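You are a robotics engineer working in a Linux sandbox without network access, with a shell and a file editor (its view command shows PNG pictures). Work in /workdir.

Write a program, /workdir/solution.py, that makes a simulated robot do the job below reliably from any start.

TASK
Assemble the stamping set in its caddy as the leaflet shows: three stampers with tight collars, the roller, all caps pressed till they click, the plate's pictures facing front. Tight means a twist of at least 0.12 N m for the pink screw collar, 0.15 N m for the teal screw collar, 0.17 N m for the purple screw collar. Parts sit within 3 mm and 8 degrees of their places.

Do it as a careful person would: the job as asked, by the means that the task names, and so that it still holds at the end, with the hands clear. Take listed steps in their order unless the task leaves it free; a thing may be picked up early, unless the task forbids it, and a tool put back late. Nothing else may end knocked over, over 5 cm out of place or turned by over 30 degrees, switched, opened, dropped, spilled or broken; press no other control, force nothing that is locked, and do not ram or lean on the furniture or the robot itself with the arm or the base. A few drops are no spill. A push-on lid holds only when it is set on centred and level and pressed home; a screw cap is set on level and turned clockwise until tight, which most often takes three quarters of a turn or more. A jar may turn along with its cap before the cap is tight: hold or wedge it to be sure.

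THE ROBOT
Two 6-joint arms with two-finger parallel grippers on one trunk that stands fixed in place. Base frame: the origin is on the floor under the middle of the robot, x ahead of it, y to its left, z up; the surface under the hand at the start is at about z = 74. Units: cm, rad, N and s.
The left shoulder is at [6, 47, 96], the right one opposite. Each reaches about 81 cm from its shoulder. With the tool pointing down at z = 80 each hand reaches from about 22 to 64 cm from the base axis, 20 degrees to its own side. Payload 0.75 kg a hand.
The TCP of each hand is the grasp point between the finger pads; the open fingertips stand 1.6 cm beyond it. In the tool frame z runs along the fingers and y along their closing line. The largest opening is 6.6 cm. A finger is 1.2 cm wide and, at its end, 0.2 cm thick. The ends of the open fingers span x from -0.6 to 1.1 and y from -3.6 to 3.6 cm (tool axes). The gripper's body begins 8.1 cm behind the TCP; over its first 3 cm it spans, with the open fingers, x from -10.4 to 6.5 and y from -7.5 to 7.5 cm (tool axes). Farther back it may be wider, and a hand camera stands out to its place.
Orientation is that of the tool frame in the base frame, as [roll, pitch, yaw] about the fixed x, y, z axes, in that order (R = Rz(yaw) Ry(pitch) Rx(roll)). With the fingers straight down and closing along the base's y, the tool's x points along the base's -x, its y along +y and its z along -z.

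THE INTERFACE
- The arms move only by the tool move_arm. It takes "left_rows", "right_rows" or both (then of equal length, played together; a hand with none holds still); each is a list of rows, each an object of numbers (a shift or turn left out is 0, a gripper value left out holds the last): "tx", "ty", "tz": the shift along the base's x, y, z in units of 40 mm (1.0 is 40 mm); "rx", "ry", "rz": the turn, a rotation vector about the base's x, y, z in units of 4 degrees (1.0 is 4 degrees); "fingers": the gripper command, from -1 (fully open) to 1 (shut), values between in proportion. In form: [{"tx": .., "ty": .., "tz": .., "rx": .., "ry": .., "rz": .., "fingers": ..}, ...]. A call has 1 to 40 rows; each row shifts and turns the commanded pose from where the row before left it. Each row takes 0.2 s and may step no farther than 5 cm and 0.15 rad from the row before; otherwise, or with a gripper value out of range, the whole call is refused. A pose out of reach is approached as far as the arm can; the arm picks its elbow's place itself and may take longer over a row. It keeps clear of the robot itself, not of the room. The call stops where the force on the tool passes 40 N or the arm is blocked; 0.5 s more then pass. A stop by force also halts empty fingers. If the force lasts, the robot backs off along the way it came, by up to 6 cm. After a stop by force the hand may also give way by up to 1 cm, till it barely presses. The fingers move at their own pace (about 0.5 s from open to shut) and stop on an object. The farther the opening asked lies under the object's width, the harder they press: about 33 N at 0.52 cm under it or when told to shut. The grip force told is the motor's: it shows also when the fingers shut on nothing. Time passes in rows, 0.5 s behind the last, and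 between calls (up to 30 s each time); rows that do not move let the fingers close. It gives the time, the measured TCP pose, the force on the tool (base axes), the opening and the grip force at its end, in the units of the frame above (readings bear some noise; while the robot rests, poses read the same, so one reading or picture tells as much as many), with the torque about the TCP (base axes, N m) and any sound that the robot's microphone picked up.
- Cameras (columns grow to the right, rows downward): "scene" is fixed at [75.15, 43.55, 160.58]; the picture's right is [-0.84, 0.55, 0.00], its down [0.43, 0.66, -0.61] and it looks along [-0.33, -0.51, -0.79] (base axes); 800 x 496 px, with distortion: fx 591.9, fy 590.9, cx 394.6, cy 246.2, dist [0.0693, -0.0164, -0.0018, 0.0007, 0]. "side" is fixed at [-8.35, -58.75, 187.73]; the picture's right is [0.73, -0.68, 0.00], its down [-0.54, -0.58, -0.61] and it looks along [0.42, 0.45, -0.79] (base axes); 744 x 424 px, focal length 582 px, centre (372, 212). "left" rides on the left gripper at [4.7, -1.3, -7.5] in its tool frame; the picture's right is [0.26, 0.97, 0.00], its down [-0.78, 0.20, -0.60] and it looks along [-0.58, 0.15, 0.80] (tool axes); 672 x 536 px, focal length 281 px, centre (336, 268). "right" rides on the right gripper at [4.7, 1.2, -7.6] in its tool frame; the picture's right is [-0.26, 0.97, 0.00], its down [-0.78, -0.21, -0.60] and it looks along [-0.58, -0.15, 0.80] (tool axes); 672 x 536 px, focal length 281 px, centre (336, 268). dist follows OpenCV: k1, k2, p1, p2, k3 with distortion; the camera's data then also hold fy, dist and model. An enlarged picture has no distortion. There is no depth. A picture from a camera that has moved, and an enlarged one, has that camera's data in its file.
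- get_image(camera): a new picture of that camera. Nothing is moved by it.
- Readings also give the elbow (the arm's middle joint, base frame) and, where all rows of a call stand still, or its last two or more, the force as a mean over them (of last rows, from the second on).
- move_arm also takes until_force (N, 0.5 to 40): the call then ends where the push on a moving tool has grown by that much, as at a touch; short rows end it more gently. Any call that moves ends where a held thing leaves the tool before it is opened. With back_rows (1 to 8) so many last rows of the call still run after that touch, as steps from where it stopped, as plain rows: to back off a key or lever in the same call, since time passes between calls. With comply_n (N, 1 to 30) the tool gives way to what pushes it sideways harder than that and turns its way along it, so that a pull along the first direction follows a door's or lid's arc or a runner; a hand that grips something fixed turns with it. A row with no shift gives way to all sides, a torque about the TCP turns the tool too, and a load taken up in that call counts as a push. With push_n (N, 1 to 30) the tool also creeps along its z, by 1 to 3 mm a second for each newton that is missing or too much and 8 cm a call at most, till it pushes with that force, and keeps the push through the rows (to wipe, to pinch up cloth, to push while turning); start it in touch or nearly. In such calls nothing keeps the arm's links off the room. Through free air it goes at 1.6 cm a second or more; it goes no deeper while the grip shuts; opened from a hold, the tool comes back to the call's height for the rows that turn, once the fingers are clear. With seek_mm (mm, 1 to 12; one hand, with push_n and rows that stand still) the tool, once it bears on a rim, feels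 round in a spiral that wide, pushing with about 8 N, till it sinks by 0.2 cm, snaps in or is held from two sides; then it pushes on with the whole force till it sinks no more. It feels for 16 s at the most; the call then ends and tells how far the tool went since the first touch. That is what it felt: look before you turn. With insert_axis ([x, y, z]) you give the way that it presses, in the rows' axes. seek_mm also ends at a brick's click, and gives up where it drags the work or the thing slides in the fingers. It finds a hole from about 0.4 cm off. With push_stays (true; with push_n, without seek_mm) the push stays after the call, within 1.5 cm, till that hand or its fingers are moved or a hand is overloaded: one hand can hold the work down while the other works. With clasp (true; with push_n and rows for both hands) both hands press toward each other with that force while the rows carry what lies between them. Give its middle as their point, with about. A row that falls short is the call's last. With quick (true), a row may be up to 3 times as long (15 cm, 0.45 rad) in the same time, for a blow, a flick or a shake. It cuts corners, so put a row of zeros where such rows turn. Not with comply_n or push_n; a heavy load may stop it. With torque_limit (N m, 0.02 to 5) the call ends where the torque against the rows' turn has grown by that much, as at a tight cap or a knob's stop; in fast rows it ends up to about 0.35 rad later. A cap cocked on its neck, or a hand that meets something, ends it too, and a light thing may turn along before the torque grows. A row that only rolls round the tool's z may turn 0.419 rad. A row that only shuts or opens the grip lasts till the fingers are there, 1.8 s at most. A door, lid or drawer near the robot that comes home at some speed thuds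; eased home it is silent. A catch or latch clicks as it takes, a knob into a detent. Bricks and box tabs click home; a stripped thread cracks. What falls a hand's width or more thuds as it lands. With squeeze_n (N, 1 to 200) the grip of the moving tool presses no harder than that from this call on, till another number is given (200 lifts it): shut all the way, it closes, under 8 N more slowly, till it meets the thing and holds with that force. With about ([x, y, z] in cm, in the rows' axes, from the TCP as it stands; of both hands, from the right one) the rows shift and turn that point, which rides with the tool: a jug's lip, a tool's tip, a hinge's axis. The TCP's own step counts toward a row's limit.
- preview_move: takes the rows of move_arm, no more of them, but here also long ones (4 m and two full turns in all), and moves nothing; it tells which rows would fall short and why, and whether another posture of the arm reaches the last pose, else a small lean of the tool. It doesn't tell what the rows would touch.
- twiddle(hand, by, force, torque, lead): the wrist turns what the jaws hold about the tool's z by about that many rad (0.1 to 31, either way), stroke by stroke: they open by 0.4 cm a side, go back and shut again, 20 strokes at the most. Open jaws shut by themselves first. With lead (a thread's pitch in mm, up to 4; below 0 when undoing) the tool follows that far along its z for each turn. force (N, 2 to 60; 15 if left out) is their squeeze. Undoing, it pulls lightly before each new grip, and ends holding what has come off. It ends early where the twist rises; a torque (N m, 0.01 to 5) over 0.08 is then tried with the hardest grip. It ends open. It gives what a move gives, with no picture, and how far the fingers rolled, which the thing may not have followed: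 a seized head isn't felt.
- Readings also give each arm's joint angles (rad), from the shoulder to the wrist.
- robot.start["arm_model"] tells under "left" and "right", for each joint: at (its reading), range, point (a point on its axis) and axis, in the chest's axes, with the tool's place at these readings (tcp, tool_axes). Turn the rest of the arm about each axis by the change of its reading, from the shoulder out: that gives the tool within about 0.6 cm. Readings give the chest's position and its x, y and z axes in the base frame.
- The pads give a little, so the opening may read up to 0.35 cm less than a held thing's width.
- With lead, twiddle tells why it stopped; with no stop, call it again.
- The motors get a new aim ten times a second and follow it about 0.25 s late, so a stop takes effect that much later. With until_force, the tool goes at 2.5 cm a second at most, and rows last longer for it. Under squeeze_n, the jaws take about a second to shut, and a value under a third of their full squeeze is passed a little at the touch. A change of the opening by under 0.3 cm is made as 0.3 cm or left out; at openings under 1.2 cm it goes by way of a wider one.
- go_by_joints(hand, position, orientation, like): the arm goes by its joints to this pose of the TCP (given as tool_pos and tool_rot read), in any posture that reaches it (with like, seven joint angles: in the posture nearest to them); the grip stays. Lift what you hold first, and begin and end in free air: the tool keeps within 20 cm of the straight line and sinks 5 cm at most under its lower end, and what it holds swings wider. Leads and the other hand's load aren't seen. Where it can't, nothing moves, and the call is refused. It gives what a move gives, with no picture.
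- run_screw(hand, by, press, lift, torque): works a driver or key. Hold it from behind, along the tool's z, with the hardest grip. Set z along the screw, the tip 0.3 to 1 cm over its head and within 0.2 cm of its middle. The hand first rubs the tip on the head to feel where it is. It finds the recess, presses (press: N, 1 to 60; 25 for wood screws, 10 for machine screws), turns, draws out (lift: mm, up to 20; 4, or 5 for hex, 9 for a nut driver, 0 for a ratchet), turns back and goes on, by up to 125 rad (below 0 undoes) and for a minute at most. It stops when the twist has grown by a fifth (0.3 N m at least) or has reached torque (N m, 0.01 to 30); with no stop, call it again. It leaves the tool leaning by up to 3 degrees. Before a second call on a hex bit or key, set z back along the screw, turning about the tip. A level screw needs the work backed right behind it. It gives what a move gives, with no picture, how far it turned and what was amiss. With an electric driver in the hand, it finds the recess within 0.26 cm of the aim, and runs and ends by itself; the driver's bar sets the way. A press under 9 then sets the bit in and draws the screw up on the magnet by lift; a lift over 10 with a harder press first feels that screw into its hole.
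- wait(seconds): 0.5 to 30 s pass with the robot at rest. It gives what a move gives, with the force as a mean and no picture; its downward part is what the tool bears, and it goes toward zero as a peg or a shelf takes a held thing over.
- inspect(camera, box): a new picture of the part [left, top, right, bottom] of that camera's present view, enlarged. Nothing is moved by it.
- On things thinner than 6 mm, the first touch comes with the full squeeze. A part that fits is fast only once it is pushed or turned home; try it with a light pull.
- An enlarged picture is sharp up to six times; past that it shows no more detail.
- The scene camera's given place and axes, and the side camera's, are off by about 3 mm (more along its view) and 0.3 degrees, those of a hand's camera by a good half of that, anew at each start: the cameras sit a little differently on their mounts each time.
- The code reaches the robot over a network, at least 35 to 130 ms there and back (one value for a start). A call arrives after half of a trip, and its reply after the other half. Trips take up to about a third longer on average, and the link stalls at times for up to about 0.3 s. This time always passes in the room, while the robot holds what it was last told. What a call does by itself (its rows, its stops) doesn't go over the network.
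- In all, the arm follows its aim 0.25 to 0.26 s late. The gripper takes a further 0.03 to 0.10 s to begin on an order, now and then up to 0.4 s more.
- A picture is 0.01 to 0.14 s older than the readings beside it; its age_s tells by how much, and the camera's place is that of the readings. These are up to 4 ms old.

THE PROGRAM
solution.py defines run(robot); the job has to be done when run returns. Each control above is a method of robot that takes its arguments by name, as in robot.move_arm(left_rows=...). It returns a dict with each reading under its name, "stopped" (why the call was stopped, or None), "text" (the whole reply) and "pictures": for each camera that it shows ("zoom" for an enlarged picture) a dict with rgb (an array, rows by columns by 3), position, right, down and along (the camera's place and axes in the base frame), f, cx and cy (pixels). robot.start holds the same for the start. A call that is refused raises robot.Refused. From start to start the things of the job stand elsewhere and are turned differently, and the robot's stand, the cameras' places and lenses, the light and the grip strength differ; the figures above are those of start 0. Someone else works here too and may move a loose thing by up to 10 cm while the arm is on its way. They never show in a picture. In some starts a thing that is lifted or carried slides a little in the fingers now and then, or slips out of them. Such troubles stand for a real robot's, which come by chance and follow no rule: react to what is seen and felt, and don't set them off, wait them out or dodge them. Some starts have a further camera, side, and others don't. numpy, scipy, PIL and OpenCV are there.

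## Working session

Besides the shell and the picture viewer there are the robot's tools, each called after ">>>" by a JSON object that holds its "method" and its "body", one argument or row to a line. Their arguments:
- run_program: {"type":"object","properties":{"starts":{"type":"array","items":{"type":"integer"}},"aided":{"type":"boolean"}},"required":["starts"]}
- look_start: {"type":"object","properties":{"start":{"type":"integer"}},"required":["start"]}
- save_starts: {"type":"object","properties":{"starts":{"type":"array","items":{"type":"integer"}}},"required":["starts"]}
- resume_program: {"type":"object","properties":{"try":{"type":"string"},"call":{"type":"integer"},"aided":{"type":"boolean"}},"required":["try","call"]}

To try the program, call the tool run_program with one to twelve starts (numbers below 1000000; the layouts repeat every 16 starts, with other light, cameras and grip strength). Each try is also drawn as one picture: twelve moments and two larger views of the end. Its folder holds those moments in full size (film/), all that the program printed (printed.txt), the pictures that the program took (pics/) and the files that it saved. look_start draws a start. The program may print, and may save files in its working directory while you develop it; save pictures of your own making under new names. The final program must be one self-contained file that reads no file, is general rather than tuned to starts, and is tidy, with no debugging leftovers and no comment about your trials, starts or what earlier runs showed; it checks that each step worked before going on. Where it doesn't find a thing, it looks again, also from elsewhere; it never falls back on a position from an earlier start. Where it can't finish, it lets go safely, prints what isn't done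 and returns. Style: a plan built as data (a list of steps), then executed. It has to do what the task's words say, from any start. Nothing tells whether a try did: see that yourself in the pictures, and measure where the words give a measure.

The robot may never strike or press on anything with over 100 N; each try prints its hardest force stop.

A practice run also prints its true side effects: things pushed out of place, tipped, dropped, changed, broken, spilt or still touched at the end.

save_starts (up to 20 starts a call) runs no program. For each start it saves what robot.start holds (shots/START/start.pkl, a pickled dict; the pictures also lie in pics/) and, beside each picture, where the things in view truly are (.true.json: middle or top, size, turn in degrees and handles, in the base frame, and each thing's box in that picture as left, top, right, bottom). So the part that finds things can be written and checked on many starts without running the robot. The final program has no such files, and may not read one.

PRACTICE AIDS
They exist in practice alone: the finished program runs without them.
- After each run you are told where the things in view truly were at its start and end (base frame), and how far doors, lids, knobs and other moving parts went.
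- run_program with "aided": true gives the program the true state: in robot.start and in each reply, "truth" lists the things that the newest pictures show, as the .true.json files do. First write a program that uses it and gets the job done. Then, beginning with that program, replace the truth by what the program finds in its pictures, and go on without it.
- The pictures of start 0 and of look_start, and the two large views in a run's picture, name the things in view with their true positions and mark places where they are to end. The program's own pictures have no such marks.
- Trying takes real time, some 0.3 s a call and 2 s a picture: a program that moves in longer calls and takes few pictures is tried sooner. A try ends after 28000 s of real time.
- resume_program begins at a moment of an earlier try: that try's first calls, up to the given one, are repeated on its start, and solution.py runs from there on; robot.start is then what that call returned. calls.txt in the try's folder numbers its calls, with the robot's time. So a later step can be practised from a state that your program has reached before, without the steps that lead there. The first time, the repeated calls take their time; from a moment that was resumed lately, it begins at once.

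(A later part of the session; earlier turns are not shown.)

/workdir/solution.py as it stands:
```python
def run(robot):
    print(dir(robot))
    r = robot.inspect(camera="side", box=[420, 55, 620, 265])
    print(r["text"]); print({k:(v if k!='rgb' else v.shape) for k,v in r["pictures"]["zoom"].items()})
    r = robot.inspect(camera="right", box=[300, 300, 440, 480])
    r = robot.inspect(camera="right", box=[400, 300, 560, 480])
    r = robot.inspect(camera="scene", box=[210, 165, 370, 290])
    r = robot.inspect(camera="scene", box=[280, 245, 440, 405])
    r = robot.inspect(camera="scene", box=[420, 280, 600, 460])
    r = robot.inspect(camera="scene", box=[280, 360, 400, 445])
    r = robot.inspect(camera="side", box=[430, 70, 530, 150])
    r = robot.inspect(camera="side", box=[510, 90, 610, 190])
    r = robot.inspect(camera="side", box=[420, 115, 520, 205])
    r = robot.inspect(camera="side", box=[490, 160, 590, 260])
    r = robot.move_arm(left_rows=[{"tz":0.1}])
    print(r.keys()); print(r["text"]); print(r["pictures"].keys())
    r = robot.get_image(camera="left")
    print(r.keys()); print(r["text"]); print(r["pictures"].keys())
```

View /workdir/tmp/a.png

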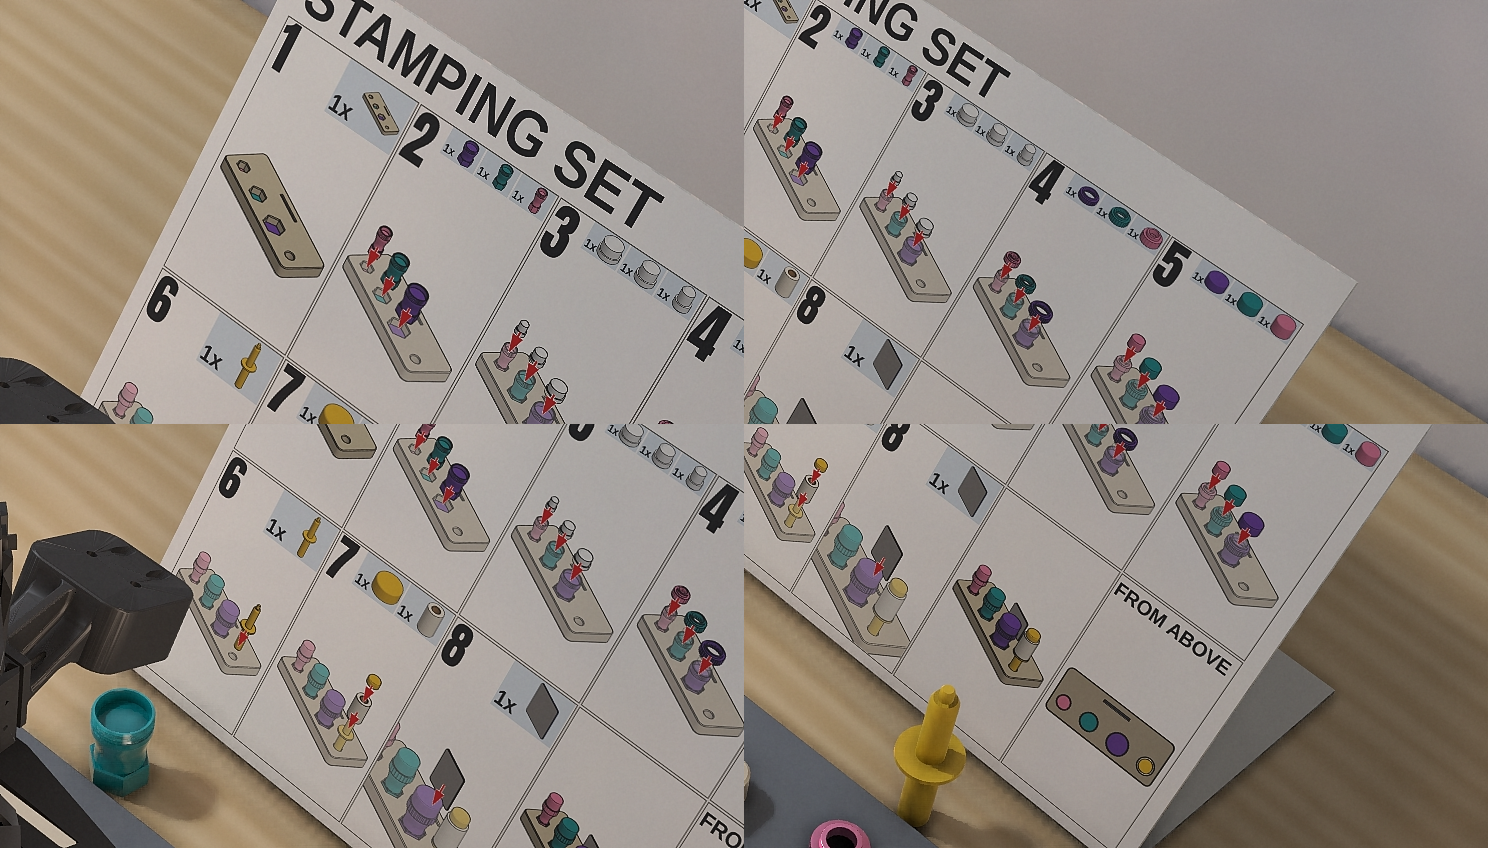

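View /workdir/tmp/b.png

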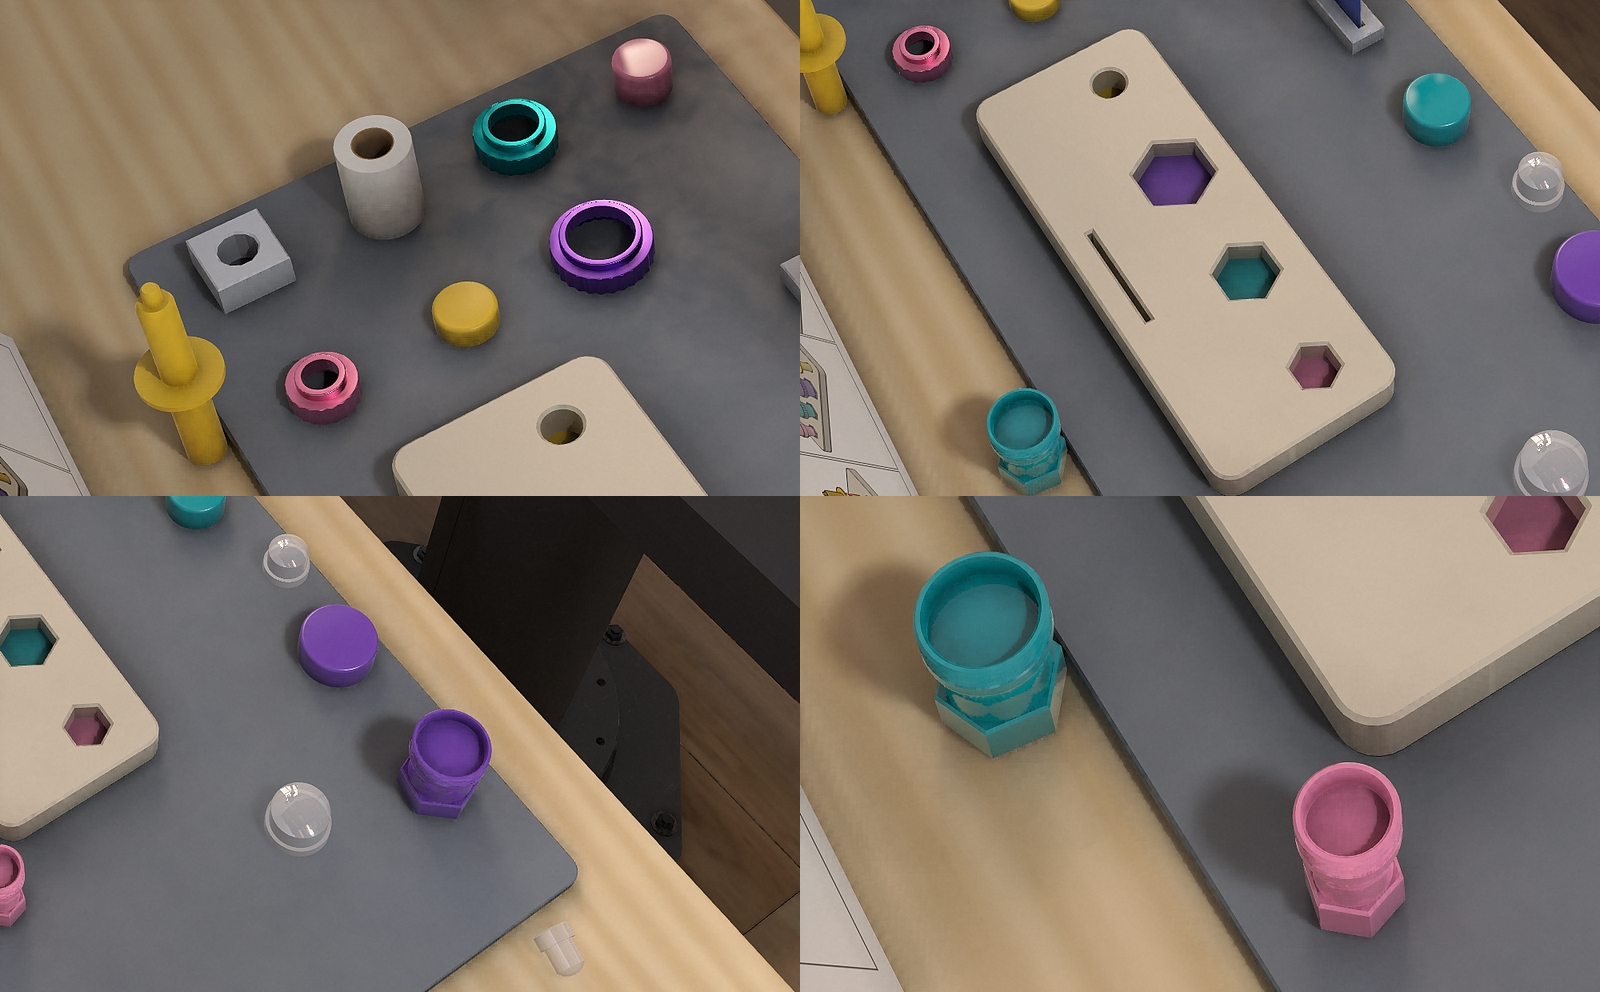

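View /workdir/tmp/c.png

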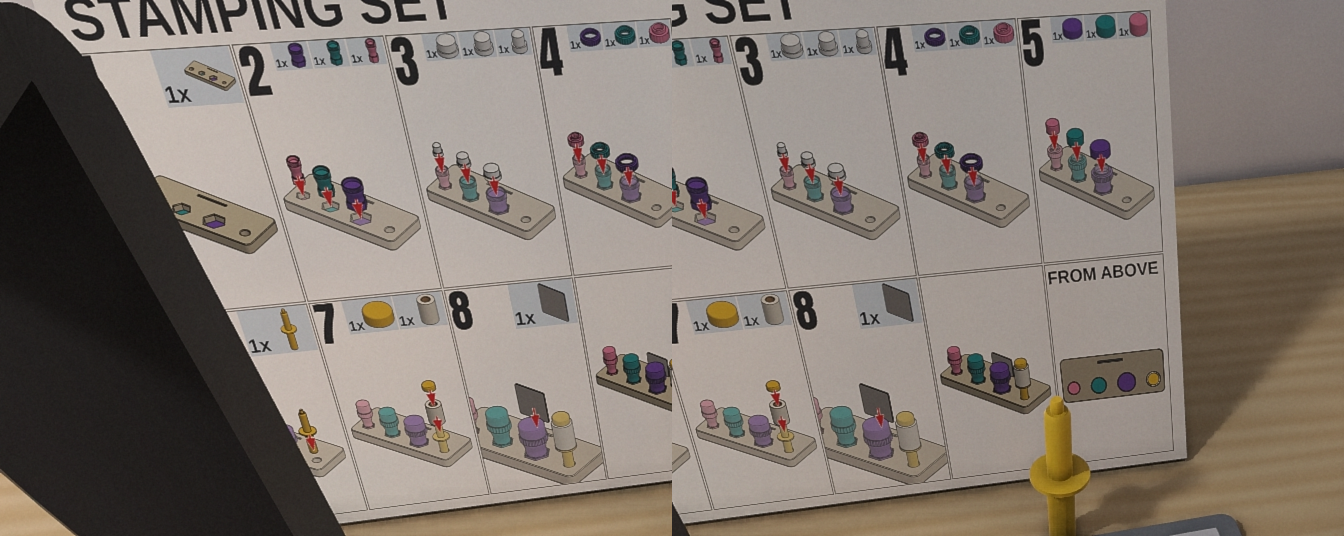

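```bash
cd /workdir; mkdir -p dev; cat > dev/util.py <<'EOF'
import json, numpy as np, cv2, pickle, glob
from PIL import Image
def load(path):
    path=path.replace('.png','').replace('.json','')
    c=json.load(open(path+'.json'))
    for k in ('position','right','down','along','dist'):
        if k in c: c[k]=np.array(c[k],float)
    c['rgb']=np.array(Image.open(path+'.png').convert('RGB'))
    return c
def Rc(c): return np.array([c['right'],c['down'],c['along']]).T
def K(c): return np.array([[c['f'],0,c['cx']],[0,c.get('fy',c['f']),c['cy']],[0,0,1.]])
def ray(c,uv):
    uv=np.array(uv,float).reshape(-1,1,2)
    n=cv2.undistortPoints(uv,K(c),c.get('dist',np.zeros(5))).reshape(-1,2)
    return np.c_[n,np.ones(len(n))]@Rc(c).T
def onz(c,uv,z):
    d=ray(c,uv); t=(z-c['position'][2])/d[:,2]
    return c['position']+d*t[:,None]
def proj(c,P):
    P=(np.array(P,float).reshape(-1,3)-c['position'])@Rc(c)
    return cv2.projectPoints(P,np.zeros(3),np.zeros(3),K(c),c.get('dist',np.zeros(5)))[0].reshape(-1,2)
def truth(s):
    T={}
    for f in glob.glob(f'/workdir/shots/{s}/pics/*.true.json'):
        for t in json.load(open(f))['things']: T[t['name']]=t
    return T
def ortho(c,z,x0,x1,y0,y1,s):
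    # picture: up = +x, left = +y
    xs=x1-(np.arange(int((x1-x0)*s))+.5)/s; ys=y1-(np.arange(int((y1-y0)*s))+.5)/s
    X,Y=np.meshgrid(xs,ys,indexing='ij')
    uv=proj(c,np.c_[X.ravel(),Y.ravel(),np.full(X.size,z)]).reshape(X.shape+(2,)).astype(np.float32)
    return cv2.remap(c['rgb'],uv[...,0],uv[...,1],cv2.INTER_CUBIC)
def sheet(ims,cols,path,scale=1):
    ims=[Image.fromarray(i) if isinstance(i,np.ndarray) else i for i in ims]
    if scale!=1: ims=[i.resize((int(i.width*scale),int(i.height*scale)),Image.LANCZOS) for i in ims]
    w=max(i.width for i in ims);h=max(i.height for i in ims)
    W=Image.new('RGB',(w*cols,h*((len(ims)+cols-1)//cols)))
    for j,i in enumerate(ims): W.paste(i,((j%cols)*w,(j//cols)*h))
    W.save(path)
EOF
cd dev; python3 -c "
from util import *
np.set_printoptions(precision=2,suppress=True)
c=load('../runs/002_start0/pics/005_zoom')
for z in (76.3,76.8):
  print(onz(c,[(309,82),(374,172),(446,271),(516,365),(290,232),(349,321)],z))
for s in range(16):
    d=pickle.load(open(f'../shots/{s}/start.pkl','rb'))
    print(s,d['chest position'],d['left_tool_pos'],d['right_tool_pos'],d['arm_model']['left']['point'][1],[(k,np.round(p['position']),p['f'],p['rgb'].shape[:2]) for k,p in d['pictures'].items() if k in('scene','side')], d['pictures']['left']['f'],d['pictures']['right']['f'])
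"
```

```text
[[ 51.91 -12.21  76.3 ]
 [ 51.9   -5.14  76.3 ]
 [ 51.87   2.1   76.3 ]
 [ 51.77   8.54  76.3 ]
 [ 57.49  -4.35  76.3 ]
 [ 57.52   1.85  76.3 ]]
[[ 52.05 -11.88  76.8 ]
 [ 52.04  -4.85  76.8 ]
 [ 52.     2.35  76.8 ]
 [ 51.91   8.75  76.8 ]
 [ 57.59  -4.07  76.8 ]
 [ 57.62   2.1   76.8 ]]
0 [-0.0, -0.0, 96.01] [34.39, 7.73, 102.96] [31.37, -16.25, 109.25] [6.0, 47.0, 0.0] [('scene', array([ 75.,  44., 161.]), 591.9, (496, 800)), ('side', array([ -8., -59., 188.]), 582.5, (424, 744))] 280.7 280.7
1 [-0.0, 0.0, 96.01] [33.55, 10.75, 99.01] [41.59, -24.6, 101.42] [6.0, 47.0, 0.0] [('scene', array([ 24., 105., 157.]), 660.4, (496, 800)), ('side', array([ 84.,  61., 139.]), 525.8, (424, 744))] 280.7 280.7
2 [-0.01, 0.0, 95.99] [35.08, 3.09, 100.95] [42.5, -36.02, 102.3] [6.0, 47.0, 0.0] [('scene', array([ 22.,  63., 140.]), 589.1, (496, 800)), ('side', array([ 93.,  80., 157.]), 582.5, (424, 744))] 280.7 280.7
3 [-0.0, -0.01, 96.0] [34.53, 6.87, 99.65] [34.3, -23.79, 102.07] [6.0, 47.0, 0.0] [('scene', array([ 69.,  50., 156.]), 610.1, (496, 800)), ('side', array([ 16.,   2., 177.]), 519.7, (424, 744))] 280.7 280.7
4 [0.0, -0.0, 96.02] [33.94, 9.61, 104.35] [32.22, -14.35, 101.42] [6.0, 47.0, 0.0] [('scene', array([ 15.,  67., 144.]), 596.5, (496, 800)), ('side', array([ 77.,  82., 179.]), 582.5, (424, 744))] 280.7 280.7
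5 [0.0, -0.0, 96.0] [33.64, 10.57, 98.97] [36.39, -20.4, 103.59] [6.0, 47.0, 0.0] [('scene', array([ 76.,  51., 157.]), 660.4, (496, 800)), ('side', array([ -7., -12., 214.]), 582.5, (424, 744))] 280.7 280.7
6 [0.0, 0.01, 95.98] [32.7, 13.29, 100.8] [32.66, -13.17, 100.75] [6.0, 47.0, 0.0] [('scene', array([ 94.,  29., 166.]), 615.1, (496, 800)), ('side', array([  3.,  64., 195.]), 582.5, (424, 744))] 280.7 280.7
7 [0.01, 0.0, 95.99] [28.52, 4.24, 104.9] [40.3, -38.52, 99.87] [6.0, 47.0, 0.0] [('scene', array([ 50.,  52., 153.]), 585.1, (496, 800)), ('side', array([ 11., -31., 175.]), 541.6, (424, 744))] 280.7 280.7
8 [-0.01, -0.0, 96.01] [35.06, 2.85, 96.18] [42.33, -36.83, 100.37] [6.0, 47.0, 0.0] [('scene', array([-13.,   1., 151.]), 357.8, (496, 800)), ('side', array([ 91., -50., 140.]), 491.8, (424, 744))] 280.7 280.7
9 [-0.02, 0.0, 96.01] [27.51, 8.87, 107.4] [35.9, -27.63, 98.79] [6.0, 47.0, 0.0] [('scene', array([ 27.,  73., 139.]), 560.7, (496, 800)), ('side', array([ 88.,  54., 139.]), 517.5, (424, 744))] 280.7 280.7
10 [-0.0, 0.03, 95.99] [34.26, 8.28, 102.41] [36.67, -19.87, 98.43] [6.0, 47.0, 0.0] [('scene', array([ 69.,  46., 156.]), 605.0, (496, 800)), ('side', array([  1.,  -8., 170.]), 469.0, (424, 744))] 280.7 280.7
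11 [0.0, 0.03, 96.0] [32.51, 13.76, 100.68] [30.74, -17.3, 106.06] [6.0, 47.0, 0.0] [('scene', array([ 84.,  44., 153.]), 509.8, (496, 800)), ('side', array([ 12.,  66., 137.]), 544.9, (424, 744))] 280.7 280.7
12 [0.01, 0.01, 96.0] [33.13, 12.01, 98.87] [41.64, -26.83, 100.52] [6.0, 47.0, 0.0] [('scene', array([ 91.,  24., 159.]), 552.1, (496, 800)), ('side', array([ 31.,  65., 146.]), 550.6, (424, 744))] 280.7 280.7
13 [0.01, -0.0, 95.99] [33.96, 9.36, 100.89] [35.19, -22.48, 103.61] [6.0, 47.0, 0.0] [('scene', array([ 77., -53., 150.]), 566.7, (496, 800)), ('side', array([-20.,  66., 173.]), 582.5, (424, 744))] 280.7 280.7
14 [-0.01, 0.0, 96.0] [34.41, 7.69, 96.29] [31.23, -16.41, 104.38] [6.0, 47.0, 0.0] [('scene', array([ 75.,  60., 137.]), 572.2, (496, 800)), ('side', array([-25.,  76., 163.]), 582.5, (424, 744))] 280.7 280.7
15 [0.02, 0.01, 95.99] [27.31, 9.52, 107.92] [34.91, -22.85, 98.5] [6.0, 47.0, 0.0] [('scene', array([ 87.,  43., 148.]), 528.3, (496, 800)), ('side', array([ 13.,  59., 148.]), 494.7, (424, 744))] 280.7 280.7
```

```bash
cd /workdir; cat > dev/base.py <<'EOF'
import numpy as np, time, json, pickle
from scipy.spatial.transform import Rotation as Rot
np.set_printoptions(precision=2, suppress=True, linewidth=200)
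DOWN=np.diag([-1.,1,-1])
def rv(v): return Rot.from_rotvec(v).as_matrix()
def lg(R): return Rot.from_matrix(R).as_rotvec()
def Rz(a): return rv([0,0,np.radians(a)])
def Ry(a): return rv([0,np.radians(a),0])
def ori(az,tilt,roll=0): return Rz(az)@Ry(-tilt)@DOWN@Rz(roll)
class Bot:
    def __init__(s,robot):
        s.r=robot; s.last=robot.start; s.log=[]
    def pose(s,h):
        return np.array(s.last[h+'_tool_pos']), Rot.from_euler('xyz',s.last[h+'_tool_rot']).as_matrix()
    def call(s,name,**k):
        t=time.time(); r=getattr(s.r,name)(**k); s.dt=time.time()-t
        if 'time' in r: s.last=r
        s.log.append((name,k,{a:b for a,b in r.items() if a!='pictures'}))
        return r
    def rows(s,d,w,step=3.,astep=.1,f=None,n=None):
        n=n or int(max(1,np.ceil(np.linalg.norm(d)/step),np.ceil(np.linalg.norm(w)/astep)))
        row=dict(zip(('tx','ty','tz','rx','ry','rz'),[float(x) for x in np.r_[np.array(d)/n/4,np.degrees(w)/n/4]]))
        if f is not None: row['fingers']=f
        return [dict(row) for _ in range(n)]
    def rel(s,h,d,w=(0,0,0),step=3.,f=None,n=None,**k):
        return s.call('move_arm',**{h+'_rows':s.rows(d,w,step,f=f,n=n)},**k)
    def go(s,h,p,R,**k):
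        p0,R0=s.pose(h)
        return s.rel(h,np.array(p)-p0,lg(R@R0.T),**k)
    def err(s,h,p,R):
        p0,R0=s.pose(h); return np.r_[p0-p,np.degrees(lg(R0@R.T))]
    def save(s): pickle.dump((s.r.start['arm_model'] if 'arm_model' in s.r.start else None,s.log),open('log.pkl','wb'))
EOF
cat dev/base.py > solution.py; cat >> solution.py <<'EOF'
def run(robot):
    b=Bot(robot); t0=time.time()
    h='left'
    b.go('right',(25,-38,108),ori(30,0))
    def show(tag,p,R): print(tag,b.err(h,p,R),'F',b.last[h+'_contact_force'],'t',b.last['time'],'real %.2f'%b.dt,b.last['stopped'])
    p=np.array([45,12,90.]);R=ori(-40,20)
    b.go(h,p,R); show('go',p,R); print(b.last['text'])
    for i in range(3): b.rel(h,(0,0,0)); show('zero',p,R)
    b.call('wait',seconds=2); show('wait',p,R)
    for i in range(3): b.go(h,p,R); show('again',p,R)
    for d in ((.1,0,0),(-.1,0,0),(0,.1,0),(0,-.1,0),(0,0,.1),(0,0,-.1)):
        for i in range(4): b.rel(h,d); show(str(d),p,R)
    for d in ((0,0,3),(0,0,-3),(3,0,0),(-3,0,0),(0,3,0),(0,-3,0)):
        b.rel(h,d); show(str(d),p,R)
    for d in ((0,0,3),(0,0,-3),(3,0,0),(-3,0,0),(0,3,0),(0,-3,0)):
        b.rel(h,d,n=8); show('slow'+str(d),p,R)
    for f in (0,.5,1,-1): b.rel(h,(0,0,0),f=f); print(f,b.last['left_width'],b.last['left_grip_force'],b.last['time'])
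    r=b.call('get_image',camera=h); print('img',b.dt)
    r=b.call('inspect',camera=h,box=[200,150,470,370]); print('insp',b.dt)
    print(b.call('preview_move',left_rows=[{'tx':6}]))
    print(time.time()-t0)
    b.save()
EOF
```

```text
(no output)
```

>>> {"method": "run_program", "body": {
  "starts": [0]
}}

```text
start 0: the program ran to its end; ended at 54 s after 52 calls; force stops 0; side effects: none; picture: runs/003_start0/film.png
truly, at the start (base frame, cm): pink stamper barrel middle [60.6, 13.7, 77.4], turned 76.0 degrees; small jelly head middle [37.6, 31.9, 74.9], turned 161.0 degrees; teal stamper barrel middle [65.4, 3.9, 76.6], turned -69.0 degrees; medium jelly head middle [35.2, 5.4, 76.0], turned -17.0 degrees; purple stamper barrel middle [36.9, 21.2, 77.4], turned 19.0 degrees; large jelly head middle [44.8, 18.8, 76.0], turned -59.0 degrees; roller handle middle [64.6, -21.8, 79.8], turned 109.0 degrees; refill roll middle [51.7, -29.2, 77.2], turned -90.0 degrees; winter picture plate middle [37.4, -11.5, 77.8], turned -90.0 degrees; pink screw collar middle [59.0, -21.0, 75.6], turned -90.0 degrees; pink dust cap middle [37.3, -29.5, 75.8], turned -90.0 degrees; teal screw collar middle [44.5, -29.5, 75.6], turned -90.0 degrees; teal dust cap middle [37.0, -1.5, 75.8], turned -145.0 degrees; purple screw collar middle [44.5, -21.2, 75.6], turned -90.0 degrees; purple dust cap middle [36.3, 11.6, 75.8], turned -37.0 degrees; yellow end cap middle [51.7, -21.2, 75.4], turned -90.0 degrees
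truly, at the end (base frame, cm): pink stamper barrel middle [60.6, 13.7, 77.4], turned 76.0 degrees; small jelly head middle [37.6, 31.9, 74.9], turned 161.0 degrees; teal stamper barrel middle [65.4, 3.9, 76.6], turned -69.0 degrees; purple stamper barrel middle [36.9, 21.2, 77.4], turned 19.0 degrees; large jelly head middle [44.8, 18.8, 76.0], turned -59.0 degrees; roller handle middle [64.6, -21.8, 79.8], turned 109.0 degrees; refill roll middle [51.7, -29.2, 77.2], turned -90.0 degrees; winter picture plate middle [37.4, -11.5, 77.8], turned -90.0 degrees; pink screw collar middle [59.0, -21.0, 75.6], turned -90.0 degrees; pink dust cap middle [37.3, -29.5, 75.8], turned -90.0 degrees; teal screw collar middle [44.5, -29.5, 75.6], turned -90.0 degrees; teal dust cap middle [37.0, -1.5, 75.8], turned -145.0 degrees; purple screw collar middle [44.5, -21.2, 75.6], turned -90.0 degrees; purple dust cap middle [36.3, 11.6, 75.8], turned -37.0 degrees; yellow end cap middle [51.7, -21.2, 75.4], turned -90.0 degrees; grey parts board middle [48.5, -2.0, 75.3], turned -90.0 degrees
None
(0, -0.1, 0) [-0.21 -0.09 -0.58  0.34  0.1  -0.24] F [0.8, -0.8, 0.4] t 23.9 real 0.24 None
(0, -0.1, 0) [-0.21 -0.1  -0.58  0.34  0.1  -0.24] F [-2.7, 3.2, -0.9] t 24.7 real 0.30 None
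(0, 0, 0.1) [-0.29 -0.19 -0.53  0.34  0.1  -0.24] F [-4.1, 3.7, -1.5] t 25.5 real 0.33 None
(0, 0, 0.1) [-0.18 -0.27 -0.35  0.26  0.01 -0.24] F [-4.8, 4.7, -2.3] t 26.3 real 0.33 None
(0, 0, 0.1) [-0.21 -0.24 -0.35  0.34  0.1  -0.24] F [-2.0, 1.6, -2.4] t 27.1 real 0.30 None
(0, 0, 0.1) [-0.21 -0.24 -0.28  0.41  0.18 -0.24] F [-3.0, 3.5, -2.0] t 27.9 real 0.54 None
(0, 0, -0.1) [-0.2  -0.25 -0.26  0.41  0.18 -0.24] F [-3.0, 2.5, -1.3] t 28.7 real 0.32 None
(0, 0, -0.1) [-0.19 -0.26 -0.25  0.41  0.18 -0.24] F [-2.1, 2.7, -0.7] t 29.5 real 0.27 None
(0, 0, -0.1) [-0.16 -0.28 -0.23  0.34  0.1  -0.24] F [1.1, -2.6, 0.0] t 30.3 real 0.30 None
(0, 0, -0.1) [-0.15 -0.32 -0.22  0.26  0.01 -0.19] F [1.2, -1.3, 0.1] t 31.1 real 0.30 None
(0, 0, 3) [-0.13 -0.3   1.42  1.04  0.93 -0.13] F [1.9, -1.6, -5.7] t 31.9 real 0.31 None
(0, 0, -3) [ 0.01 -0.41  0.45 -0.26 -0.45 -0.17] F [0.4, -1.2, 2.9] t 32.7 real 0.33 None
(3, 0, 0) [ 2.78  0.03  0.02  0.08 -0.21  0.04] F [-7.3, 5.4, 0.4] t 33.5 real 0.52 None
(-3, 0, 0) [ 0.03 -0.34 -0.97  0.81  0.74 -0.44] F [8.6, -8.2, -0.9] t 34.2 real 0.25 None
(0, 3, 0) [ 0.28  2.64 -0.96  0.74  0.66 -0.03] F [8.6, -6.2, -2.5] t 35.0 real 0.29 None
(0, -3, 0) [-0.28 -0.34 -0.12 -0.04 -0.18 -0.51] F [-7.0, 6.6, 0.6] t 35.9 real 0.26 None
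slow(0, 0, 3) [-0.33 -0.25  1.33  1.11  1.02 -0.3 ] F [1.4, -2.2, -5.8] t 38.0 real 0.69 None
slow(0, 0, -3) [-0.04 -0.52  0.31 -0.3  -0.49 -0.28] F [0.2, 0.0, 3.4] t 40.2 real 0.83 None
slow(3, 0, 0) [ 2.67 -0.28 -0.02  0.08 -0.21 -0.24] F [-7.2, 7.0, -0.5] t 42.4 real 0.55 None
slow(-3, 0, 0) [-0.03 -0.34 -1.19  0.85  0.71 -0.24] F [9.2, -8.0, -2.5] t 44.6 real 0.62 None
slow(0, 3, 0) [-0.27  2.61 -1.02  0.7   0.69 -0.28] F [8.7, -7.7, -2.4] t 46.8 real 1.24 None
slow(0, -3, 0) [-0.16 -0.09 -0.08 -0.08 -0.23 -0.28] F [-5.8, 6.1, 0.1] t 49.0 real 0.84 None
0 3.29 0.0 50.0
0.5 1.71 0.0 51.0
1 0.0 25.7 52.0
-1 6.6 0.1 53.2
img 0.5830533504486084
insp 0.4803805351257324
{'stopped': None, 'text': 'left hand would fall short: row 1 (row 1: the arm is stretched; short by 7.1 cm and 0.0 rad; no clear posture reaches the last pose from here)', 'left hand would fall short': 'row 1 (row 1: the arm is stretched; short by 7.1 cm and 0.0 rad; no clear posture reaches the last pose from here)', 'pictures': {}}
20.842509031295776
```

```bash
cd /workdir; head -42 runs/003_start0/printed.txt | grep -v '^right\|^chest'; ls runs/003_start0
```

```text
go [ 0.1   0.33  0.47 -0.38  0.69  0.17] F [0.0, 0.1, 3.2] t 4.4 real 0.64 None
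time: 4.4
left_tool_pos: [45.1, 12.33, 90.47]
left_tool_rot: [-3.128, 0.344, 2.451]
left_contact_force: [0.0, 0.1, 3.2]
left_moment: [0.16, 0.11, -0.01]
left_width: 6.6
left_grip_force: 0.1
left_joint angles: [0.724, 0.428, 0.0, 1.539, 0.005, 0.833, 0.026]
left_elbow: [19.39, 35.18, 120.83]
left joints allow a turn about the tool's z of: [2.967, -2.967]
zero [ 0.07  0.28  0.36 -0.64  0.54 -0.22] F [0.9, -1.2, 2.2] t 5.2 real 0.24 None
zero [ 0.07  0.29  0.34 -0.64  0.54 -0.22] F [2.0, -0.8, 2.3] t 6.0 real 0.50 None
zero [ 0.06  0.29  0.32 -0.57  0.63 -0.22] F [1.3, -0.7, 2.2] t 6.8 real 0.27 None
wait [ 0.05  0.3   0.26 -0.57  0.63 -0.22] F [0.5, 0.1, 1.8] t 9.4 real 0.54 None
again [-0.11  0.14  0.21 -0.15  0.28 -0.19] F [-2.4, 2.1, 1.9] t 10.2 real 0.25 None
again [ 0.01  0.14 -0.2   0.12  0.28  0.29] F [-3.8, 4.5, 1.8] t 11.0 real 0.49 None
again [-0.06 -0.08 -0.14  0.07 -0.05  0.06] F [-2.7, 3.0, 1.1] t 11.8 real 0.25 None
(0.1, 0, 0) [-0.06 -0.09 -0.14  0.07 -0.05  0.06] F [-6.5, 6.7, 0.6] t 12.6 real 0.24 None
(0.1, 0, 0) [-0.05 -0.1  -0.14 -0.01 -0.14  0.  ] F [-5.3, 6.0, 0.1] t 13.4 real 0.26 None
(0.1, 0, 0) [ 0.09 -0.24 -0.09 -0.08 -0.23  0.  ] F [-7.1, 5.7, -0.2] t 14.2 real 0.30 None
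(0.1, 0, 0) [ 0.14 -0.28 -0.05 -0.04 -0.18 -0.05] F [-7.1, 5.6, 0.2] t 15.0 real 0.30 None
(-0.1, 0, 0) [ 0.15 -0.28 -0.05 -0.12 -0.27 -0.05] F [-7.0, 6.9, 0.0] t 15.8 real 0.31 None
(-0.1, 0, 0) [ 0.15 -0.28 -0.05 -0.12 -0.27 -0.05] F [-0.3, 1.5, 1.5] t 16.6 real 0.51 None
(-0.1, 0, 0) [ 0.13 -0.3  -0.06 -0.08 -0.23 -0.17] F [0.8, -2.0, 1.9] t 17.4 real 0.24 None
(-0.1, 0, 0) [ 0.09 -0.3  -0.09 -0.08 -0.23 -0.17] F [3.1, -1.4, 2.3] t 18.3 real 0.26 None
(0, 0.1, 0) [-0.01 -0.31 -0.2   0.08 -0.21 -0.13] F [3.4, -2.7, 1.3] t 19.1 real 0.29 None
(0, 0.1, 0) [-0.1  -0.22 -0.34  0.22 -0.03 -0.13] F [4.2, -4.5, 0.8] t 19.9 real 0.29 None
(0, 0.1, 0) [-0.1  -0.22 -0.35  0.22 -0.03 -0.24] F [1.7, -3.9, 1.8] t 20.7 real 0.28 None
(0, 0.1, 0) [-0.2  -0.11 -0.51  0.34  0.1  -0.24] F [5.4, -4.2, -0.4] t 21.5 real 0.27 None
(0, -0.1, 0) [-0.22 -0.09 -0.59  0.41  0.18 -0.24] F [1.5, -1.3, -0.7] t 22.3 real 0.48 None
(0, -0.1, 0) [-0.22 -0.09 -0.59  0.34  0.1  -0.24] F [1.2, -1.5, -1.7] t 23.1 real 0.24 None
calls.txt
film
film.png
log.pkl
pics
printed.txt
solution.py
```

```bash
cd /workdir; cat >> dev/base.py <<'EOF'
SIGN={'left':np.array([-1,1,1,-1,1,-1.]),'right':np.ones(6)}
SH={'left':np.array([6,47,96.]),'right':np.array([6,-47,96.])}
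L1,L2,L3,BEND=np.hypot(30,6),30.,20.,np.arctan2(6,30)
def rx(a): c,s=np.cos(a),np.sin(a); return np.array([[1,0,0],[0,c,-s],[0,s,c]])
def ry(a): c,s=np.cos(a),np.sin(a); return np.array([[c,0,s],[0,1,0],[-s,0,c]])
def rz(a): c,s=np.cos(a),np.sin(a); return np.array([[c,-s,0],[s,c,0],[0,0,1]])
CT=ry(-np.pi/2)@DOWN
def fk(h,q):
    a=q*SIGN[h]; R1=rz(a[0]); e=SH[h]+R1@ry(a[1]+BEND-np.pi/2)[:,0]*L1
    R3=R1@ry(a[1]+a[2]-np.pi/2); w=e+R3[:,0]*L2
    R=R3@rx(a[3])@ry(a[4])@rx(a[5])@CT
    return w+R[:,2]*L3,R
def ik(h,p,R):
    w=p-R[:,2]*L3-SH[h]; r=np.hypot(w[0],w[1]); d=np.linalg.norm(w)
    c=(d*d-L1*L1-L2*L2)/(2*L1*L2)
    if c>1: return None
    b=np.arccos(c); a0=np.arctan2(w[1],w[0])
    el=np.arctan2(w[2],r)+np.arctan2(L2*np.sin(b),L1+L2*np.cos(b))
    a1=np.pi/2-BEND-el; a2=b+BEND
    M=(rz(a0)@ry(a1+a2-np.pi/2)).T@R@CT.T
    return np.array([a0,a1,a2,np.arctan2(M[1,0],-M[2,0]),np.arccos(np.clip(M[0,0],-1,1)),np.arctan2(M[0,1],M[0,2])])*SIGN[h]
def jac(h,q):
    p,R=fk(h,q); J=np.zeros((6,6))
    for i in range(6):
        d=np.zeros(6);d[i]=1e-5;p2,R2=fk(h,q+d); J[:,i]=np.r_[p2-p,lg(R2@R.T)]/1e-5
    return J
def Q(r,h): return np.array(r[h+'_joint angles'])[[0,1,3,4,5,6]]
def PR(r,h): return np.array(r[h+'_tool_pos']), Rot.from_euler('xyz',r[h+'_tool_rot']).as_matrix()
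EOF
cd dev; cat > an1.py <<'EOF'
from base import *
am,log=pickle.load(open('../runs/003_start0/log.pkl','rb'))
st=pickle.load(open('../shots/0/start.pkl','rb'))
h='left'
pc,Rc=PR(st,h)
np.set_printoptions(precision=1,suppress=True,linewidth=220)
for n,k,r in log:
    if 'time' not in r: continue
    for row in k.get('left_rows',[]):
        pc=pc+4*np.array([row[x] for x in('tx','ty','tz')]); Rc=rv(np.radians(4)*np.array([row[x] for x in('rx','ry','rz')]))@Rc
    q=Q(r,h); p,R=PR(r,h); pf,Rf=fk(h,q); qc=ik(h,pc,Rc); qi=ik(h,p,R)
    J=jac(h,q); J[:3]/=100
    tau=-J.T@np.r_[r[h+'_contact_force'],r[h+'_moment']]
    print(r['time'],'fk',(pf-p)*10,'q',(q*1000).astype(int),'qi-q',(qi-q)*1000,'qc-q',(qc-qi)*1000,'tau',tau)
EOF
python3 an1.py
```

```text
2.2 fk [ 0.4 -0.2 -0.1] q [ 944  471 1002    2 1684  939] qi-q [ 1.  -1.2  1.7 -1.4  0.1  0.4] qc-q [-0.1 -1.   1.2 -0.8 -0.9  1.8] tau [ 0.4  0.3  0.4  0.2  0.2 -0. ]
4.4 fk [ 0.2 -0.2 -0.9] q [ 724  428 1539    5  833   26] qi-q [ 0.6 -3.4  3.  -2.1 -2.3  4.1] qc-q [ 11.3   7.6   5.5 -20.7 -18.6  19.7] tau [0.  1.5 0.9 0.1 0.  0. ]
5.2 fk [ 0.3 -0.3 -1.1] q [ 724  428 1545    9  822   21] qi-q [ 0.2 -4.1  3.4 -0.6 -2.  -0.8] qc-q [ 11.8   8.3  -0.9 -26.3  -7.9  29.6] tau [-0.1  1.1  1.  -0.1  0.2 -0.1]
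6.0 fk [ 0.3 -0.4 -0.9] q [ 724  428 1545    9  822   21] qi-q [-0.  -4.   4.  -0.5 -2.7 -1.1] qc-q [ 11.9   8.3  -1.5 -26.3  -7.2  29.8] tau [ 0.4  1.2  1.3  0.1  0.4 -0. ]
6.8 fk [ 0.4 -0.4 -0.7] q [ 724  428 1545    9  822   21] qi-q [ 0.1 -3.   2.6 -0.5 -0.2 -0.9] qc-q [ 11.8   7.3  -0.1 -26.3  -9.7  29.7] tau [ 0.2  1.1  1.1  0.   0.3 -0. ]
9.4 fk [ 0.6 -0.5 -0.3] q [ 724  428 1546    9  820   21] qi-q [ 0.1 -2.6  3.2 -0.5 -0.2 -1. ] qc-q [ 11.8   6.9  -1.7 -26.4  -7.7  29.7] tau [ 0.2  0.9  0.6  0.   0.1 -0. ]
10.2 fk [ 0.7 -0.4 -0.3] q [ 733  429 1546   -9  820   37] qi-q [ 0.  -3.2  4.2  1.1 -1.4 -0.2] qc-q [ 15.1  14.5  -6.  -36.8 -12.   41.6] tau [ 0.   0.6 -0.5 -0.1 -0.7 -0.1]
11.0 fk [ 0.  -0.7  0.5] q [ 735  436 1546  -17  815   51] qi-q [-1.  -0.5  2.2 -0.  -0.9 -0.3] qc-q [ 17.4  12.3  -8.3 -38.1 -12.2  39.6] tau [ 0.4  0.4 -1.4  0.  -1.2 -0. ]
11.8 fk [ 0.2 -0.4 -0.8] q [ 740  438 1546  -23  810   54] qi-q [-0.6 -2.7  1.7  1.1  0.1  0.4] qc-q [ 14.5  10.   -9.5 -34.3  -8.9  33.6] tau [ 0.3  0.2 -1.   0.  -0.8 -0. ]
12.6 fk [ 0.2 -0.3 -0.8] q [ 740  438 1546  -23  810   54] qi-q [-0.5 -2.5  1.3  1.   0.2  0.6] qc-q [ 12.8  12.1 -12.9 -33.4  -7.6  31.4] tau [ 0.4 -0.2 -2.6  0.  -1.7 -0. ]
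13.4 fk [ 0.3 -0.4 -0.5] q [ 740  438 1545  -23  810   54] qi-q [-0.6 -3.   3.7  1.4 -2.7 -0.7] qc-q [ 11.4  14.9 -18.1 -33.   -3.3  30.6] tau [ 0.5 -0.4 -2.4  0.1 -1.5 -0. ]
14.2 fk [ 0.1 -0.1 -1. ] q [ 740  442 1539  -23  810   54] qi-q [-0.4 -2.6  1.   1.2 -0.4 -0.4] qc-q [  9.7  12.7 -13.2 -32.   -4.1  28.4] tau [-0.2 -0.4 -2.6 -0.1 -1.5 -0. ]
15.0 fk [ 0.2 -0.6 -0.4] q [ 740  443 1534  -21  812   51] qi-q [-0.6 -1.7  1.2 -0.1  1.5  0.8] qc-q [  8.5  13.  -12.1 -31.9  -6.6  28.1] tau [-0.3 -0.2 -2.5 -0.1 -1.4 -0. ]
15.8 fk [ 0.1 -0.6 -0.4] q [ 740  443 1534  -21  812   51] qi-q [-0.7 -2.4  2.9 -0.2 -1.5  0.8] qc-q [ 10.1  11.5 -10.1 -32.6  -5.   30.1] tau [ 0.3 -0.4 -2.8  0.  -1.6 -0. ]
16.6 fk [ 0.3 -0.4 -0.4] q [ 740  443 1534  -23  812   51] qi-q [-0.7 -2.4  2.9  1.8 -1.5  0.8] qc-q [ 11.6   9.2  -6.3 -33.4  -6.5  32.1] tau [ 0.5  0.7  0.1  0.1 -0.2 -0. ]
17.4 fk [ 0.5 -0.2 -0.3] q [ 740  443 1534  -23  812   51] qi-q [-0.4 -1.9  2.1  2.7 -0.2 -1.4] qc-q [ 12.7   6.4  -1.7 -35.1  -9.1  36.3] tau [-0.5  1.   1.1 -0.2  0.3 -0. ]
18.3 fk [ 0.9 -0.2  0. ] q [ 740  443 1534  -23  812   51] qi-q [ 0.2 -2.4  4.   2.4 -1.6 -0.6] qc-q [ 13.6   4.7   0.1 -35.6  -9.1  37.5] tau [ 0.6  1.2  1.5  0.1  0.5 -0.1]
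19.1 fk [ 0.5 -0.3 -0.1] q [ 742  443 1538  -23  810   52] qi-q [ 0.6 -2.   2.8 -1.5 -0.7  3.4] qc-q [  9.6   2.2   0.8 -31.   -9.6  30.6] tau [0.1 0.8 1.7 0.  0.8 0. ]
19.9 fk [ 0.3 -0.2 -0.4] q [ 742  443 1543  -23  810   52] qi-q [ 0.5 -2.   2.  -1.2 -0.9  3.1] qc-q [  8.2   0.2   0.1 -30.6 -10.9  29. ] tau [-0.3  0.6  2.  -0.1  1.  -0. ]
20.7 fk [ 0.6 -0.4 -0.2] q [ 742  443 1543  -23  808   52] qi-q [ 0.2 -1.9  2.2 -0.1  0.8  0.2] qc-q [  6.9  -2.    3.4 -31.  -12.   29.9] tau [-0.9  1.   1.6 -0.2  0.6  0. ]
21.5 fk [ 0.7 -0.7 -0.2] q [ 742  443 1548  -23  806   51] qi-q [-0.2 -2.8  3.8  0.2  0.1  0.8] qc-q [  5.6  -3.2   0.2 -30.5 -10.8  28.4] tau [0.3 0.  1.8 0.1 1.  0. ]
22.3 fk [-0.  -0.1 -0.7] q [ 742  443 1552  -23  806   51] qi-q [-0.2 -1.6  0.3  0.3  0.5  0.7] qc-q [  7.3  -2.3  -3.7 -31.4  -9.7  30.5] tau [ 0.  -0.2  0.4  0.   0.4  0. ]
23.1 fk [-0.  -0.1 -0.7] q [ 742  443 1552  -23  806   51] qi-q [-0.2 -2.6  2.4  0.1 -2.7  0.8] qc-q [  8.8   0.7  -9.2 -31.9  -5.1  32.2] tau [-0.1 -0.7  0.1 -0.   0.3 -0. ]
23.9 fk [-0.1 -0.1 -0.8] q [ 742  443 1552  -23  806   51] qi-q [-0.4 -2.5  1.8  0.2 -2.3  0.6] qc-q [ 10.6   2.7 -12.2 -32.7  -4.   34.4] tau [-0.   0.2  0.4 -0.1  0.1 -0. ]
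24.7 fk [-0.1 -0.  -0.8] q [ 742  443 1552  -23  806   51] qi-q [-0.2 -2.3  1.5  0.1 -2.1  0.8] qc-q [ 12.    4.6 -15.4 -33.3  -2.7  36.1] tau [ 0.3 -0.7 -1.5  0.  -0.8 -0. ]
25.5 fk [ 0.4 -0.3 -0.7] q [ 744  443 1550  -23  806   54] qi-q [ 0.4 -2.9  2.7 -1.1 -0.6  1.1] qc-q [  9.4   3.9 -16.  -32.   -1.4  32.6] tau [ 0.  -0.9 -2.  -0.1 -0.9 -0.1]
26.3 fk [ 0.1 -0.2 -0.5] q [ 744  443 1543  -23  812   54] qi-q [ 0.1 -2.2  2.4 -0.9 -2.1  0.6] qc-q [  9.7   1.8 -10.1 -32.   -3.2  32.9] tau [ 0.2 -1.4 -2.6 -0.1 -1.2 -0. ]
27.1 fk [ 0.3 -0.4 -0.5] q [ 744  443 1543  -23  813   54] qi-q [ 0.1 -2.5  2.5 -0.7 -0.8  0.4] qc-q [  9.7   0.8 -11.6 -32.   -2.7  32.9] tau [-0.1 -1.2 -1.4 -0.1 -0.4 -0. ]
27.9 fk [ 0.4 -0.4 -0.3] q [ 744  443 1539  -23  819   54] qi-q [ 0.  -2.5  3.4 -0.5 -1.8  0.2] qc-q [  9.8  -0.5 -10.  -32.1  -5.   32.9] tau [ 0.4 -1.1 -1.9 -0.  -0.8 -0.1]
28.7 fk [ 0.3 -0.3 -0.5] q [ 744  443 1539  -23  819   54] qi-q [ 0.  -2.3  2.4 -0.5 -0.9  0.2] qc-q [  9.8   0.7  -7.5 -32.3  -8.6  33.1] tau [-0.1 -0.8 -1.5 -0.1 -0.7 -0. ]
29.5 fk [ 0.2 -0.2 -0.6] q [ 744  443 1539  -23  819   54] qi-q [ 0.1 -2.   1.5 -0.5 -0.4  0.2] qc-q [  9.8   1.7  -5.2 -32.4 -11.9  33.3] tau [ 0.3 -0.6 -1.3  0.1 -0.7  0. ]
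30.3 fk [ 0.1 -0.3 -0.6] q [ 744  443 1539  -23  817   54] qi-q [-0.  -2.2  1.6 -0.6 -0.2  0.2] qc-q [  9.8   3.2  -3.8 -32.5 -12.8  33.6] tau [-0.6 -0.1  0.6 -0.2  0.3 -0. ]
31.1 fk [ 0.3 -0.1 -0.6] q [ 744  443 1539  -23  815   54] qi-q [ 0.6 -2.2  1.8 -1.5 -0.4  2.4] qc-q [  9.2   4.5  -2.6 -31.7 -13.4  31.5] tau [-0.1 -0.   0.4 -0.   0.1 -0. ]
31.9 fk [ 0.3 -0.1 -1.5] q [ 744  435 1491  -23  894   52] qi-q [-0.2 -4.1  2.2  1.1 -1.   1.7] qc-q [ 10.  -22.2  -2.2 -30.2  -8.1  28.1] tau [ 0.1 -2.7 -1.1  0.   0.3 -0. ]
32.7 fk [ 0.1 -0.5 -1. ] q [ 744  435 1532  -23  819   54] qi-q [-0.8 -3.4  2.7  0.8 -1.2  0.1] qc-q [ 10.6  13.8   3.4 -34.  -16.6  33.8] tau [-0.3  1.4  1.2 -0.1  0.3 -0. ]
33.5 fk [ 0.6 -0.3 -0.1] q [ 698  499 1436   -5  855    2] qi-q [ 0.2 -1.8  2.5  0.4 -0.1  0.6] qc-q [ 12.9  18.6 -19.5 -29.2  -6.8  28.5] tau [-0.3 -0.1 -2.3 -0.  -1.5  0. ]
34.2 fk [ 0.  -0.7  0.1] q [ 742  464 1525  -19  822   45] qi-q [-1.  -0.8  1.7  0.2  0.1  0.4] qc-q [ 12.8 -17.9  11.5 -37.4 -20.9  42.6] tau [-0.1  0.2  3.2 -0.1  2.  -0. ]
35.0 fk [ 0.6 -0.4 -0.5] q [ 689  412 1614    0  784  -10] qi-q [-0.3 -3.2  3.4  1.3 -0.6 -1.2] qc-q [ 15.1 -23.8  20.  -34.5 -23.1  37.3] tau [ 0.3 -0.7  2.4  0.2  1.7  0. ]
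35.9 fk [ 0.6 -0.1 -0.4] q [ 745  436 1548  -21  806   51] qi-q [ 0.4 -2.1  2.   0.7  0.1 -1.5] qc-q [  8.4  11.4 -11.9 -36.   -4.9  38.5] tau [ 0.1 -0.1 -2.6 -0.  -1.6 -0. ]
38.0 fk [ 1.  -0.2 -0.4] q [ 745  431 1497  -23  892   51] qi-q [ 0.5 -3.8  5.   1.7 -2.1  1.2] qc-q [  8.3 -18.6 -11.  -30.8  -5.   29.6] tau [-0.4 -2.7 -1.  -0.1  0.3 -0. ]
40.2 fk [ 0.6 -0.1 -0.4] q [ 745  436 1534  -23  813   54] qi-q [ 0.4 -2.   1.9  0.6  0.1  0.6] qc-q [  8.4  11.3   2.2 -33.8 -11.9  33.4] tau [ 0.1  1.6  1.  -0.   0.  -0. ]
42.4 fk [ 0.4 -0.  -0.3] q [ 703  503 1431   -3  857    3] qi-q [ 0.9 -1.6  1.8 -1.9 -0.6  0.5] qc-q [  7.2  14.4 -13.7 -28.9  -8.4  27.6] tau [ 0.4 -0.7 -2.9  0.1 -1.7 -0. ]
44.6 fk [-0.1 -0.6 -0.8] q [ 744  468 1529  -23  817   52] qi-q [-1.2 -3.1  2.8  0.6 -1.6  0.4] qc-q [ 11.  -19.6   6.3 -33.8 -14.2  35.5] tau [ 0.1 -0.6  2.8  0.   1.9 -0. ]
46.8 fk [ 0.6 -0.2 -0.3] q [ 696  400 1635    0  775   -7] qi-q [ 0.2 -2.2  2.8  1.2 -1.  -0.9] qc-q [  7.7 -12.8  -0.4 -34.3 -13.8  33.9] tau [-0.2 -0.6  2.7  0.   1.8  0. ]
49.0 fk [ 0.4  0.  -0.6] q [ 740  433 1552  -21  806   49] qi-q [ 0.2 -2.6  2.5  1.2 -2.  -1. ] qc-q [ 13.6  14.9 -16.4 -36.4  -2.8  39.9] tau [ 0.3 -0.3 -2.3  0.  -1.4 -0. ]
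50.0 fk [ 0.1 -0.5 -0.3] q [ 742  436 1546  -24  810   52] qi-q [-0.1 -2.2  2.8 -2.  -1.4  2. ] qc-q [ 11.9  11.5 -10.7 -30.2  -7.4  34. ] tau [ 0.5  0.3 -1.6  0.1 -1.1 -0. ]
51.0 fk [-0.1 -0.7 -0.5] q [ 744  436 1546  -28  810   56] qi-q [-1.1 -2.2  2.2  0.2 -0.7  0. ] qc-q [ 10.9  11.6 -10.1 -28.4  -8.1  31.9] tau [ 0.5 -0.3 -2.3  0.1 -1.3 -0. ]
52.0 fk [ 0.1 -0.9 -0.1] q [ 744  436 1545  -23  810   56] qi-q [-1.3 -2.2  3.1  0.3 -0.8  0.1] qc-q [ 11.1  11.5 -10.  -33.5  -8.   31.8] tau [ 0.2 -0.5 -2.1  0.1 -1.2  0. ]
53.2 fk [ 0.2 -0.8 -0.2] q [ 744  436 1545  -28  810   56] qi-q [-1.1 -2.2  2.7  0.7 -0.3  1.6] qc-q [ 10.9  11.5  -9.6 -28.9  -8.5  30.3] tau [ 0.4 -0.3 -1.9  0.  -1.1 -0.1]
```

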